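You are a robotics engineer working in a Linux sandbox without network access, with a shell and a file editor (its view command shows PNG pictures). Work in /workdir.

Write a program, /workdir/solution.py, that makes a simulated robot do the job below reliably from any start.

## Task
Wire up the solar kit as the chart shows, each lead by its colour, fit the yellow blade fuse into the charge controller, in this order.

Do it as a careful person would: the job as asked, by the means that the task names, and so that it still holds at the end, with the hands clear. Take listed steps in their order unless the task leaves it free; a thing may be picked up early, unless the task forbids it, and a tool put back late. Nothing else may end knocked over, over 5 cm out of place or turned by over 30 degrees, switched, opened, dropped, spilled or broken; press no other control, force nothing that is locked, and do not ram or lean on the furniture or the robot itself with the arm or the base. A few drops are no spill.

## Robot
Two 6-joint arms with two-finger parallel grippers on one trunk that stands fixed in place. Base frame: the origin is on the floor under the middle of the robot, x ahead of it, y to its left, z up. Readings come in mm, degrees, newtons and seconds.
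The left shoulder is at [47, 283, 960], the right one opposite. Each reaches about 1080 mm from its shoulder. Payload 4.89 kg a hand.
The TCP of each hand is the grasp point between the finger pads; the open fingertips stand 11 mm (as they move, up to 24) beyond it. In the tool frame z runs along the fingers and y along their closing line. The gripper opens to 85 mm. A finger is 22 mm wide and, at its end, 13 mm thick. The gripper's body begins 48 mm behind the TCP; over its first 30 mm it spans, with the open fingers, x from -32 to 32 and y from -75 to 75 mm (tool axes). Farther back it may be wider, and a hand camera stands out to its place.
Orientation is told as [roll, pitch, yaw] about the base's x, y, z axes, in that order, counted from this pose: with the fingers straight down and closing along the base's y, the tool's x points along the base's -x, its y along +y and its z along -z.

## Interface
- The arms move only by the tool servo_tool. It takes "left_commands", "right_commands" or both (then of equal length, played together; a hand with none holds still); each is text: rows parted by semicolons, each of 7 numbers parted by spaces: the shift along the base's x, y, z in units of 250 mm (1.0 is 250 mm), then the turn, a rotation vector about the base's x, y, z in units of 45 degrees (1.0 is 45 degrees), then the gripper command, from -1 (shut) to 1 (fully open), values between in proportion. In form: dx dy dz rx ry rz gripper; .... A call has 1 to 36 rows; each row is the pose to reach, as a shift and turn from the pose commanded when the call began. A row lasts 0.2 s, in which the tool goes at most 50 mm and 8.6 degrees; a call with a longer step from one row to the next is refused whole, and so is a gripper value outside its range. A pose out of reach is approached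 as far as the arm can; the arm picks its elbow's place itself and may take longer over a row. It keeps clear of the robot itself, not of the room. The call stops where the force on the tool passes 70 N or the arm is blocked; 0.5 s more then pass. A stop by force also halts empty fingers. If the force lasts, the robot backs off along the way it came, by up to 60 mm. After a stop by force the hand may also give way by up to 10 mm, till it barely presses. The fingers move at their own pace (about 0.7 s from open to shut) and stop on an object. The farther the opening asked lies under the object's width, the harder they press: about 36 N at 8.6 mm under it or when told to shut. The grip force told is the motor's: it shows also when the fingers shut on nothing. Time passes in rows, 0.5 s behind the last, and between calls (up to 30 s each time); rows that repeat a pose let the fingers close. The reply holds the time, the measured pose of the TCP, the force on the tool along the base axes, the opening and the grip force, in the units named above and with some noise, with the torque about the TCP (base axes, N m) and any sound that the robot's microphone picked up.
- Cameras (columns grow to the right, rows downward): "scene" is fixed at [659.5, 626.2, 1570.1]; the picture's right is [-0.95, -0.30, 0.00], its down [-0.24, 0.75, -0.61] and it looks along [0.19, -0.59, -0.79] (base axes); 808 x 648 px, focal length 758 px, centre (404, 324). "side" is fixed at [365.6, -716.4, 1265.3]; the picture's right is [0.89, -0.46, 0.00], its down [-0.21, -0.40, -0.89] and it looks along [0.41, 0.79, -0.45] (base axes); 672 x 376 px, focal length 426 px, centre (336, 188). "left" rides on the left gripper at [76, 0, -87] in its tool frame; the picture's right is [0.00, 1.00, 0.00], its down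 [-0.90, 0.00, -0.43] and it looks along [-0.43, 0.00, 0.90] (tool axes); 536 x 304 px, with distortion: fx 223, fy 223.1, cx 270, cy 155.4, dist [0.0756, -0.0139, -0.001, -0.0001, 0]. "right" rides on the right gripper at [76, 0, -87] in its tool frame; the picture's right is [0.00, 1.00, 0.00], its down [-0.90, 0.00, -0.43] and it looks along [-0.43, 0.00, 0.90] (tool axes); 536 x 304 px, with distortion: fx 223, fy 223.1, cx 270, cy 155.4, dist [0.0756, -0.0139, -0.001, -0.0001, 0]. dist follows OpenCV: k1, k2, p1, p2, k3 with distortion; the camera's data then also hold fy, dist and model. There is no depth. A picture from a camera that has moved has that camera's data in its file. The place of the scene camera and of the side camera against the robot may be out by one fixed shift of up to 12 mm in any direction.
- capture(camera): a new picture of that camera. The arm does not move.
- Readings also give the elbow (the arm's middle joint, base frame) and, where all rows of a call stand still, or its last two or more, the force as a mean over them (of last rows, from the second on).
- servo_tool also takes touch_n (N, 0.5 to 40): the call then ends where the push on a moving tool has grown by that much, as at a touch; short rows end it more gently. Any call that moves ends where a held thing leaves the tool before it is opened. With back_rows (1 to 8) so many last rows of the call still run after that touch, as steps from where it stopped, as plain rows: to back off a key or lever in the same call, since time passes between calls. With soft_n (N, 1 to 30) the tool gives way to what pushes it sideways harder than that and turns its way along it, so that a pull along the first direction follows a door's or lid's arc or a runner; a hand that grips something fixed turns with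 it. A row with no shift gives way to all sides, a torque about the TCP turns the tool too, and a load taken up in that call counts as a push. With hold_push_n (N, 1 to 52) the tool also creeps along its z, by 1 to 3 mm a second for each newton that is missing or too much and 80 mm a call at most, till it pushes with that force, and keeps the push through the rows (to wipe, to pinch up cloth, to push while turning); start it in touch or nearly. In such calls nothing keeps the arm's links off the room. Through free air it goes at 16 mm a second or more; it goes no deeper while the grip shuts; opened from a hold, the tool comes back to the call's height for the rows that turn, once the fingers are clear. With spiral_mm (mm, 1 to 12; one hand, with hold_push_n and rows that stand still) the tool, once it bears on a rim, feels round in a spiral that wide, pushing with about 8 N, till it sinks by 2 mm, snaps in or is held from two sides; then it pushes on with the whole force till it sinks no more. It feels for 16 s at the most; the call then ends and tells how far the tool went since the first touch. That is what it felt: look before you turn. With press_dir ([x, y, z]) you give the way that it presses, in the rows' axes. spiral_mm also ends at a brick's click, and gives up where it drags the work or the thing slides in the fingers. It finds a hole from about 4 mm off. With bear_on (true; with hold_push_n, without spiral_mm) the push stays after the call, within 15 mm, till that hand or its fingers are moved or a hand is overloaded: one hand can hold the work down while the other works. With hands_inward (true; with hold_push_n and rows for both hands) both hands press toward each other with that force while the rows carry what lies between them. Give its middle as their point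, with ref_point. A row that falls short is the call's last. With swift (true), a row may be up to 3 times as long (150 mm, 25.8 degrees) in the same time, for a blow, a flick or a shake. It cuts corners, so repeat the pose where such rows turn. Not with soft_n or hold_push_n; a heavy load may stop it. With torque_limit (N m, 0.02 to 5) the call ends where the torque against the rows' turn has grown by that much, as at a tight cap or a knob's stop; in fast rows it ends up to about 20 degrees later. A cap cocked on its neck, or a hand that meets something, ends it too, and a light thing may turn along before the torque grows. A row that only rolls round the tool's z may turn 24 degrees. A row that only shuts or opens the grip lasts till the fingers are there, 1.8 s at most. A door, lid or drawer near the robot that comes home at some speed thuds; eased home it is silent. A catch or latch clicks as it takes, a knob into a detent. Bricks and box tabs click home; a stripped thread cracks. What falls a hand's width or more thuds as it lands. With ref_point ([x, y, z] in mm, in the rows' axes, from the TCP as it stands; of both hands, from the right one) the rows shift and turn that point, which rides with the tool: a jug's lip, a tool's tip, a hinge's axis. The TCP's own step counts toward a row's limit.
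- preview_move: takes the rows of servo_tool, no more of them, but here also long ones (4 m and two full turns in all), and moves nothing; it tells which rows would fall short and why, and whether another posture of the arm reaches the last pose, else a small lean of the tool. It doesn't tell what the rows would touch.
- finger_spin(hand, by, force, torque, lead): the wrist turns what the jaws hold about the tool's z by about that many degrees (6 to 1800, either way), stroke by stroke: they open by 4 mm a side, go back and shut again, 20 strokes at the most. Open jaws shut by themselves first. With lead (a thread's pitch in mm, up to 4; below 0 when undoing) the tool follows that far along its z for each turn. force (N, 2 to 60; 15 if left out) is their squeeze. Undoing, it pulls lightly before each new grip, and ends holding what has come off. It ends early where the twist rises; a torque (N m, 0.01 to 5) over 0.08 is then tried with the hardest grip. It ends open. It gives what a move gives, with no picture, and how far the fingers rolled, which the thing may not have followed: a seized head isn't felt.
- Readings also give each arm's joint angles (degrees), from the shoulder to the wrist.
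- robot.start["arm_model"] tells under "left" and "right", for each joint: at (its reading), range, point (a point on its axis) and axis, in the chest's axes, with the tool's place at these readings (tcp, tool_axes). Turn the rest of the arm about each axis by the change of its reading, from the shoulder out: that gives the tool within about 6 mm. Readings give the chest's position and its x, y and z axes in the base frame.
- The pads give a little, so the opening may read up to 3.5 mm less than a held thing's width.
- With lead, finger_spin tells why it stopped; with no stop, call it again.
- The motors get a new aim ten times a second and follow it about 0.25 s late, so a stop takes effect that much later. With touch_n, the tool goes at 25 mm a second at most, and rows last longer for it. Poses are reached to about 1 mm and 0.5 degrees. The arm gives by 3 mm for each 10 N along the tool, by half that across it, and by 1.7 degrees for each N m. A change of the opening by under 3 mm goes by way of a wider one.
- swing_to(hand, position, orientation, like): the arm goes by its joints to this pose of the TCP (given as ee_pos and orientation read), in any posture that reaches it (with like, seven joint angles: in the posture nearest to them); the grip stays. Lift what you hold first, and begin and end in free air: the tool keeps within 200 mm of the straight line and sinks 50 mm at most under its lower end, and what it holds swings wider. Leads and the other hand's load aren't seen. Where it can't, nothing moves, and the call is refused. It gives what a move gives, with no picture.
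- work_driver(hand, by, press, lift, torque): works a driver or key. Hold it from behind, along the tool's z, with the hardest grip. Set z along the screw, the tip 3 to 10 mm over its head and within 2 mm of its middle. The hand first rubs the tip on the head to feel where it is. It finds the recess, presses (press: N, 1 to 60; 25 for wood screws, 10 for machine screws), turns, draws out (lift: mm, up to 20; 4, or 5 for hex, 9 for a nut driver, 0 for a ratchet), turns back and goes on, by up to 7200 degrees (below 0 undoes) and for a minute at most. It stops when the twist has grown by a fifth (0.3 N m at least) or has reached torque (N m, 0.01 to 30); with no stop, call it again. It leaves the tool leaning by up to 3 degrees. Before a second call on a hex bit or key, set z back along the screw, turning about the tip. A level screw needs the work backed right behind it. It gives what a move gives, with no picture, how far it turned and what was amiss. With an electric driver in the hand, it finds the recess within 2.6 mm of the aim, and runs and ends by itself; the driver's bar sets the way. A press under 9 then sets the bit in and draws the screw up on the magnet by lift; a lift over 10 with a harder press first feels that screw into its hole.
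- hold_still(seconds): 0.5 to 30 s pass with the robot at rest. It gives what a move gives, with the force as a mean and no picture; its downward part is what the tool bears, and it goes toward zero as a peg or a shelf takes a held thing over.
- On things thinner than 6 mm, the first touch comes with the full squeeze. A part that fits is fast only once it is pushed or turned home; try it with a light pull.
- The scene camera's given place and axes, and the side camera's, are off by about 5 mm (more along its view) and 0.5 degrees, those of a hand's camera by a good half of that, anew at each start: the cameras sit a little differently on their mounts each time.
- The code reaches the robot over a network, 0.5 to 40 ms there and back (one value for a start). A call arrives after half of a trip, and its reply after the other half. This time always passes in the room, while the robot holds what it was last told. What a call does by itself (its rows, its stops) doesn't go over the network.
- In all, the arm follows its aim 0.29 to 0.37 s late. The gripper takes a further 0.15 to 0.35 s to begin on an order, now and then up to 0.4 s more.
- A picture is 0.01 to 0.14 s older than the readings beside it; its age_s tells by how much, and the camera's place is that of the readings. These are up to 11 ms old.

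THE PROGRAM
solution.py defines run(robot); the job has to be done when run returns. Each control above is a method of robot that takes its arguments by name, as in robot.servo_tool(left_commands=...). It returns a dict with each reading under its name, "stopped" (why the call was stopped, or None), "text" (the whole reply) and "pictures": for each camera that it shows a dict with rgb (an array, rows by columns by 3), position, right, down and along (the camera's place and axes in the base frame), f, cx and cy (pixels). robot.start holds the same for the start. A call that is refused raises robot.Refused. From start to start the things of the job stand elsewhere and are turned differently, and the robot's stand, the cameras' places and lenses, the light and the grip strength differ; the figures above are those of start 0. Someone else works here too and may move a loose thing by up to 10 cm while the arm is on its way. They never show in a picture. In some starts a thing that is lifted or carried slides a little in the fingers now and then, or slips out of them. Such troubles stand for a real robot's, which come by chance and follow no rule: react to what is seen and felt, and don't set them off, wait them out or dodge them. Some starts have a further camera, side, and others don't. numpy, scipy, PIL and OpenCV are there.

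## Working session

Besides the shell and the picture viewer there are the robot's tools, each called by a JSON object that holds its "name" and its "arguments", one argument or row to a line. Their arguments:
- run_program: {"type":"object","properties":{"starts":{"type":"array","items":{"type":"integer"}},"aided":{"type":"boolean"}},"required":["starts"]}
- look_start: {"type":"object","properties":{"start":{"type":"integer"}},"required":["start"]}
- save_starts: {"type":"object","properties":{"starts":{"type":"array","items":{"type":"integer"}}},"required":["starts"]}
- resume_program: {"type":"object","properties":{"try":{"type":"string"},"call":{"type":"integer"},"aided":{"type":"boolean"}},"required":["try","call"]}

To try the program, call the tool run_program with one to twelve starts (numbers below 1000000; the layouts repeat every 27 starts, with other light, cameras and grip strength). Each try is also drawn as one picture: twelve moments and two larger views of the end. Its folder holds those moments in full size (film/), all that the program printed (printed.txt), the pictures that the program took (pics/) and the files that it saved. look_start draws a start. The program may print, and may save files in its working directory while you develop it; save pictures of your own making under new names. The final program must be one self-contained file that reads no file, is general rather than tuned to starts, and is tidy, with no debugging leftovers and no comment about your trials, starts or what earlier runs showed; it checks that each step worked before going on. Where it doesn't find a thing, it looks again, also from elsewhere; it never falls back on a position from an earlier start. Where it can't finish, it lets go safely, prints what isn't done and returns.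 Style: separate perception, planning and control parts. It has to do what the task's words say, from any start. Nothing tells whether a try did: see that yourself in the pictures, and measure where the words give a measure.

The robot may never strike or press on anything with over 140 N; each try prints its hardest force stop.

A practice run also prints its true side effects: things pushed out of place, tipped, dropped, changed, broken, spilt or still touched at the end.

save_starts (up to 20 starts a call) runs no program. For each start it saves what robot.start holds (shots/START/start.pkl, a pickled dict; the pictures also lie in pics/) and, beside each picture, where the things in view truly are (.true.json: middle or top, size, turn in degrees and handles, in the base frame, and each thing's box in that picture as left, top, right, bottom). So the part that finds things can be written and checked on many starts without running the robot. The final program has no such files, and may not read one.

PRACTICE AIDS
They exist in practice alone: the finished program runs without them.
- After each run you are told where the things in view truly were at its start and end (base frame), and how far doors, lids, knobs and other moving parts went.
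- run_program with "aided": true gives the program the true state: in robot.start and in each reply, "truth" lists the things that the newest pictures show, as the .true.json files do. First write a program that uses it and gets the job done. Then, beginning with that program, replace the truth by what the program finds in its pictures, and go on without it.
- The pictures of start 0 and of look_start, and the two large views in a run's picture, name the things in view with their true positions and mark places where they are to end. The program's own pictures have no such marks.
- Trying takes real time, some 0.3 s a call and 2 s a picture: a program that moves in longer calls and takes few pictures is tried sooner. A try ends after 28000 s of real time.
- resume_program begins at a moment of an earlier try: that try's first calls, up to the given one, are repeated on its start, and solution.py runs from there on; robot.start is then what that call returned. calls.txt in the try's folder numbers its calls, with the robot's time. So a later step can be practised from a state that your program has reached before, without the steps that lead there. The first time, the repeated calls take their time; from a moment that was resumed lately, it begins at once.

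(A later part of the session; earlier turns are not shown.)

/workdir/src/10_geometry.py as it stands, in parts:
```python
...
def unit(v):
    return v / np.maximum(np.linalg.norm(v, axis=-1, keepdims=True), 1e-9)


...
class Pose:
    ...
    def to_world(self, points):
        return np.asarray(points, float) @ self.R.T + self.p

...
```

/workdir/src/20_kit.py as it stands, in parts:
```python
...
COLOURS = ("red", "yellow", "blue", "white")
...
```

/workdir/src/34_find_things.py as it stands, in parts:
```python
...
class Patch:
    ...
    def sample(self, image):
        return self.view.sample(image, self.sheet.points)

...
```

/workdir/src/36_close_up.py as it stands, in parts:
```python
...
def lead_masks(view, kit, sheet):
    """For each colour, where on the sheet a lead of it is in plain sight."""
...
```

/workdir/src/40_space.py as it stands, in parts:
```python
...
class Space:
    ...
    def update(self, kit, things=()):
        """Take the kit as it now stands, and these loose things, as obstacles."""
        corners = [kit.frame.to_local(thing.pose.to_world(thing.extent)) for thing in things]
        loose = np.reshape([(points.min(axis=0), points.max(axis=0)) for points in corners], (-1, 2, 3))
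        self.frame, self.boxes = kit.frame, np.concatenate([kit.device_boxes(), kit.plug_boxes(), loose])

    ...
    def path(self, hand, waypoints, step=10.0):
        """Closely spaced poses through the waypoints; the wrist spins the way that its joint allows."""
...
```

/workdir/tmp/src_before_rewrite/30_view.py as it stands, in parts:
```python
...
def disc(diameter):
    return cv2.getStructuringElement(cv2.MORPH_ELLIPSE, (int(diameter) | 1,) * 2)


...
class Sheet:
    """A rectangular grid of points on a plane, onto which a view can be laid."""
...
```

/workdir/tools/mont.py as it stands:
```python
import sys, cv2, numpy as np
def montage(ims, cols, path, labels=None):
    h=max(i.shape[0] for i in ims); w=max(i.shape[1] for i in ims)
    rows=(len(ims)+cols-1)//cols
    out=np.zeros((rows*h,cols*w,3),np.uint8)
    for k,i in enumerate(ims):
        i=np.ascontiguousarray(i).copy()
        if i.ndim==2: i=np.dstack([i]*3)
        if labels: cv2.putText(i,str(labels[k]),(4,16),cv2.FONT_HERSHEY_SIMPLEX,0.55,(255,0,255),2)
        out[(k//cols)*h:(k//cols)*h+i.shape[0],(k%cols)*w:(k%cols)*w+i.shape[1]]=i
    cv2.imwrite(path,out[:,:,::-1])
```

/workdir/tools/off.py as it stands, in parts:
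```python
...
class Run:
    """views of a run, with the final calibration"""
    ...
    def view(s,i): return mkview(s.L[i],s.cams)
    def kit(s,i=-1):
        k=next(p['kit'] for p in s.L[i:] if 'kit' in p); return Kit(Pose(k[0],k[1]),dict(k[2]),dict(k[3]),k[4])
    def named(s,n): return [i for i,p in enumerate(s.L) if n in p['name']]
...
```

```bash
cd /workdir && cat > tmp/cr2.py <<'E'
exec(open('/workdir/tools/off.py').read())
ims=[];lab=[]
for n,k,y in (('013_start71',0,280),('012_start17',0,280),('013_start73',0,350),('013_start58',0,200),('013_start57',0,200),('013_start70',0,150),('013_start75',1,-230),('012_start20',1,-250),('012_start25',1,-250)):
    R=Run(n); I=R.named('take_stock'); kit=R.kit(I[-1]+1); kit.seated={}
    v=R.view(I[k]); sh=Sheet(kit.frame.to_world((-160,y,4)),-kit.frame.R[:,1],-kit.frame.R[:,0],(330,220),0.62)
    ims.append(np.dstack([v.sample(v.rgb[...,c],sh.points) for c in range(3)]).astype('u1')); lab.append(n)
montage(ims,3,'/workdir/tmp/a.png',lab)
E
python3 tmp/cr2.py
```

```text
(no output)
```

View /workdir/tmp/a.png

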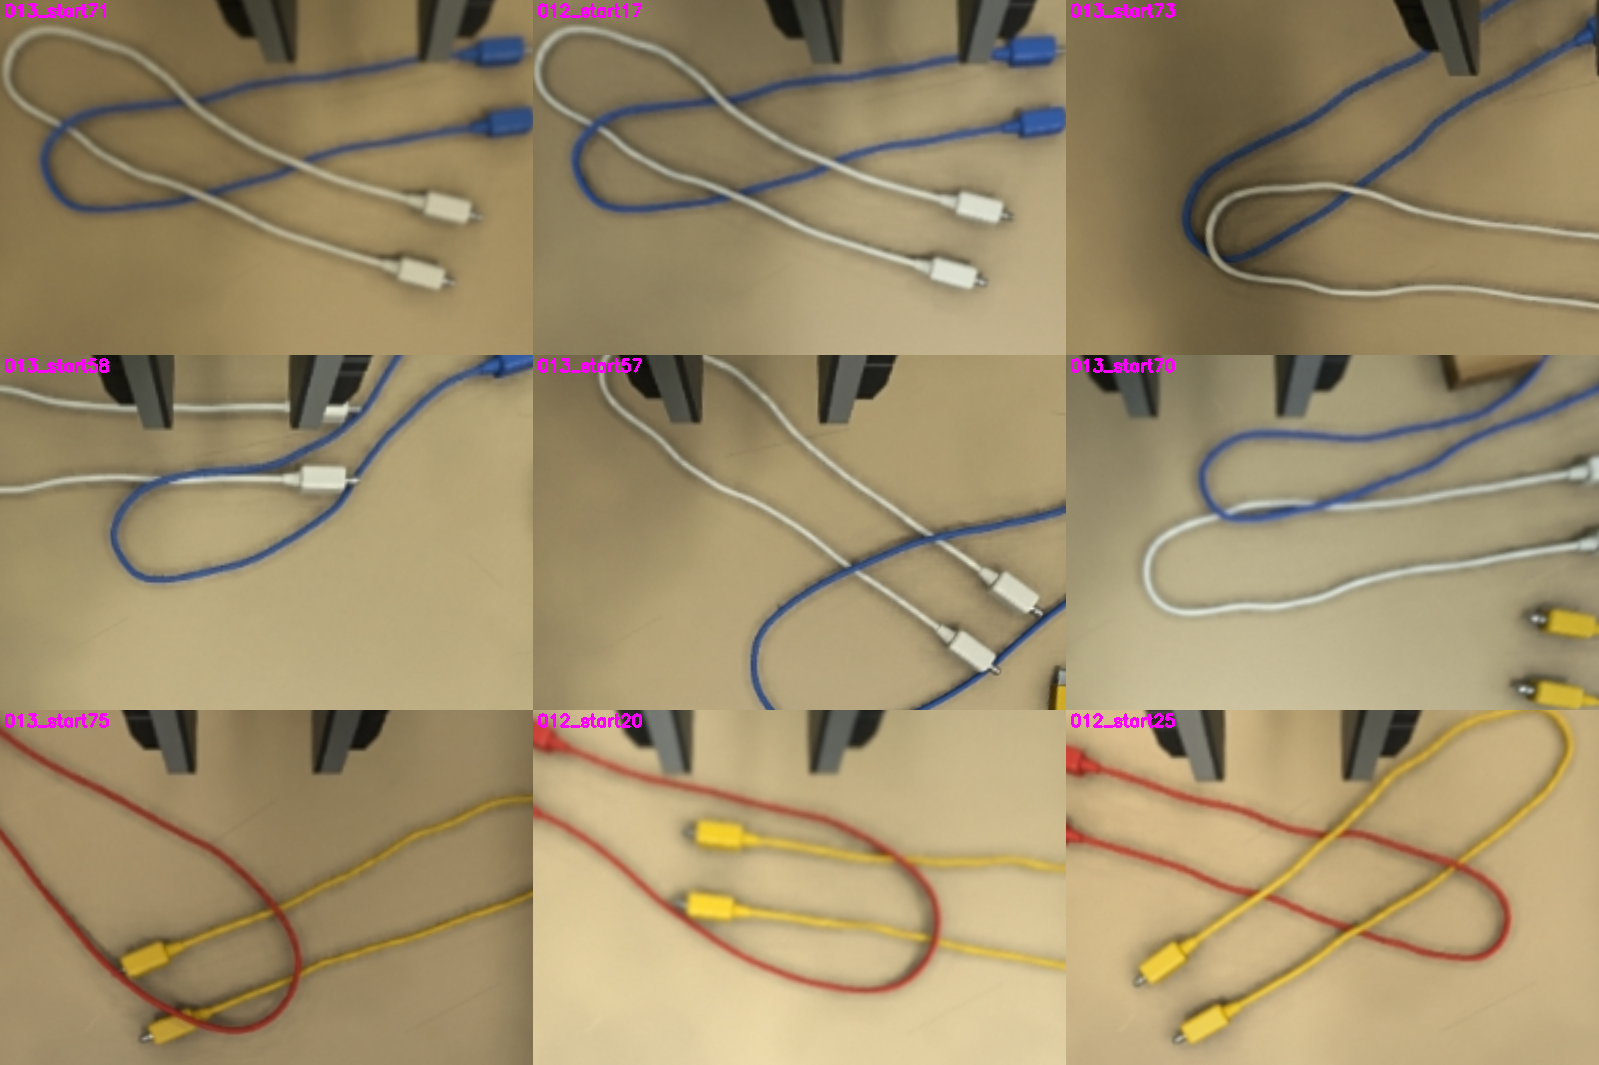

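```bash
cd /workdir && cat > tmp/crossings_code.py <<'E'
def dives(masks, colour):
    """For each other colour, how often a strand of this colour disappears beneath it. The masks have a pitch of 1 mm."""
    mask = masks[colour].astype(np.float32)
    offsets = np.mgrid[-10:11, -10:11] * disc(21)
    mass = cv2.filter2D(mask, -1, disc(21).astype(np.float32))
    inward = np.stack([cv2.filter2D(mask, -1, part.astype(np.float32)) for part in offsets], -1) / (mass[..., None] + 1e-6)
    ends, count = ndimage.label((np.linalg.norm(inward, axis=2) > 3.2) & (mask > 0) & (mass > 22) & (mass < 85))
    found = Counter()
    for cells in ndimage.value_indices(ends, ignore_value=0).values():
        beyond = np.mean(cells, axis=1)[:, None] - np.outer(unit(inward[cells].mean(axis=0)), np.arange(1, 10))
        found.update(other for other in COLOURS if other != colour and ndimage.map_coordinates(masks[other], beyond, order=0).any())
    return found
E
cat > tmp/cr.py <<'E'
exec(open('/workdir/tools/off.py').read())
exec(open('/workdir/tmp/crossings_code.py').read())
import os
seen=set()
for d in sorted(glob.glob('/workdir/runs/01[0-5]*')+glob.glob('/workdir/runs/009*'),reverse=True):
    n=os.path.basename(d)
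    try: R=Run(n); I=R.named('take_stock'); kit=R.kit(I[-1]+1)
    except Exception as e: continue
    if (R.start) in seen and R.start not in (17,20,21,19,16,25): continue
    seen.add(R.start); kit.seated={}
    t=time.time()
    sheet=Sheet(kit.frame.to_world((-150,0,4)),kit.frame.R[:,0],kit.frame.R[:,1],(340,1400),1.0)
    out=Counter()
    for i in I:
        masks=lead_masks(R.view(i),kit,sheet)
        out|=Counter({(o,c):k for c in COLOURS for o,k in dives(masks,c).items()})
    print(n,'L%d'%(R.start%27),{k[0][0]+'>'+k[1][0]:v for k,v in out.items()},'%.1f'%(time.time()-t))
E
python3 tmp/cr.py; python3 -c "import scipy;print(scipy.__version__)"
```

```text
015_start7 L7 {'r>w': 3, 'y>w': 2} 2.4
015_start13 L13 {} 2.2
015_start11 L11 {'r>w': 4, 'y>r': 1, 'b>w': 2} 2.2
015_start1 L1 {'b>w': 1} 2.2
013_start75 L21 {'r>y': 4} 2.3
013_start73 L19 {'w>b': 4, 'b>w': 1} 2.3
013_start71 L17 {'w>b': 6, 'r>w': 2, 'y>w': 7, 'b>w': 2} 2.3
013_start70 L16 {'w>b': 1, 'y>w': 3, 'b>w': 2} 2.3
013_start58 L4 {'w>b': 3, 'b>w': 2} 2.3
013_start57 L3 {'w>b': 1, 'r>w': 1, 'b>w': 4, 'y>w': 2} 2.4
013_start54 L0 {'b>w': 1} 2.2
012_start25 L25 {'r>w': 1, 'y>w': 2, 'y>r': 6, 'r>y': 2} 2.1
012_start20 L20 {'r>w': 2, 'r>y': 4} 2.3
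012_start2 L2 {'y>w': 1, 'b>w': 2} 2.3
012_start17 L17 {'w>b': 6, 'r>w': 2, 'y>w': 3, 'b>w': 2} 1.9
012_start16 L16 {'b>w': 2} 2.0
012_start12 L12 {'r>w': 1} 2.2
012_start0 L0 {'b>w': 2} 2.1
011_start15 L15 {'b>w': 1} 2.3
009_start9 L9 {'y>r': 1, 'r>y': 1} 2.4
1.16.1
```

```bash
cd /workdir && cat > tmp/cr3.py <<'E'
exec(open('/workdir/tools/off.py').read())
ims=[];lab=[]
col={'red':(255,0,0),'yellow':(255,220,0),'blue':(0,80,255),'white':(255,255,255),'wood':(150,90,30)}
for n in sys.argv[1:]:
    R=Run(n); I=R.named('take_stock'); kit=R.kit(I[-1]+1); kit.seated={}
    sheet=Sheet(kit.frame.to_world((-150,0,4)),-kit.frame.R[:,1],-kit.frame.R[:,0],(1400,340),1.0)
    im=np.zeros(sheet.shape+(3,),'u1')
    for i in I[:2]:
        v=R.view(i); im[v.sample(~v.fingers,sheet.points)>.5]|=40
    for i in I[:2]:
        m=lead_masks(R.view(i),kit,sheet)
        for c in col: im[m[c]>0]=col[c]
    ims.append(im);lab.append(n)
montage(ims,1,'/workdir/tmp/a.png',lab)
E
python3 tmp/cr3.py 015_start7 013_start71 012_start25
```

```text
(no output)
```

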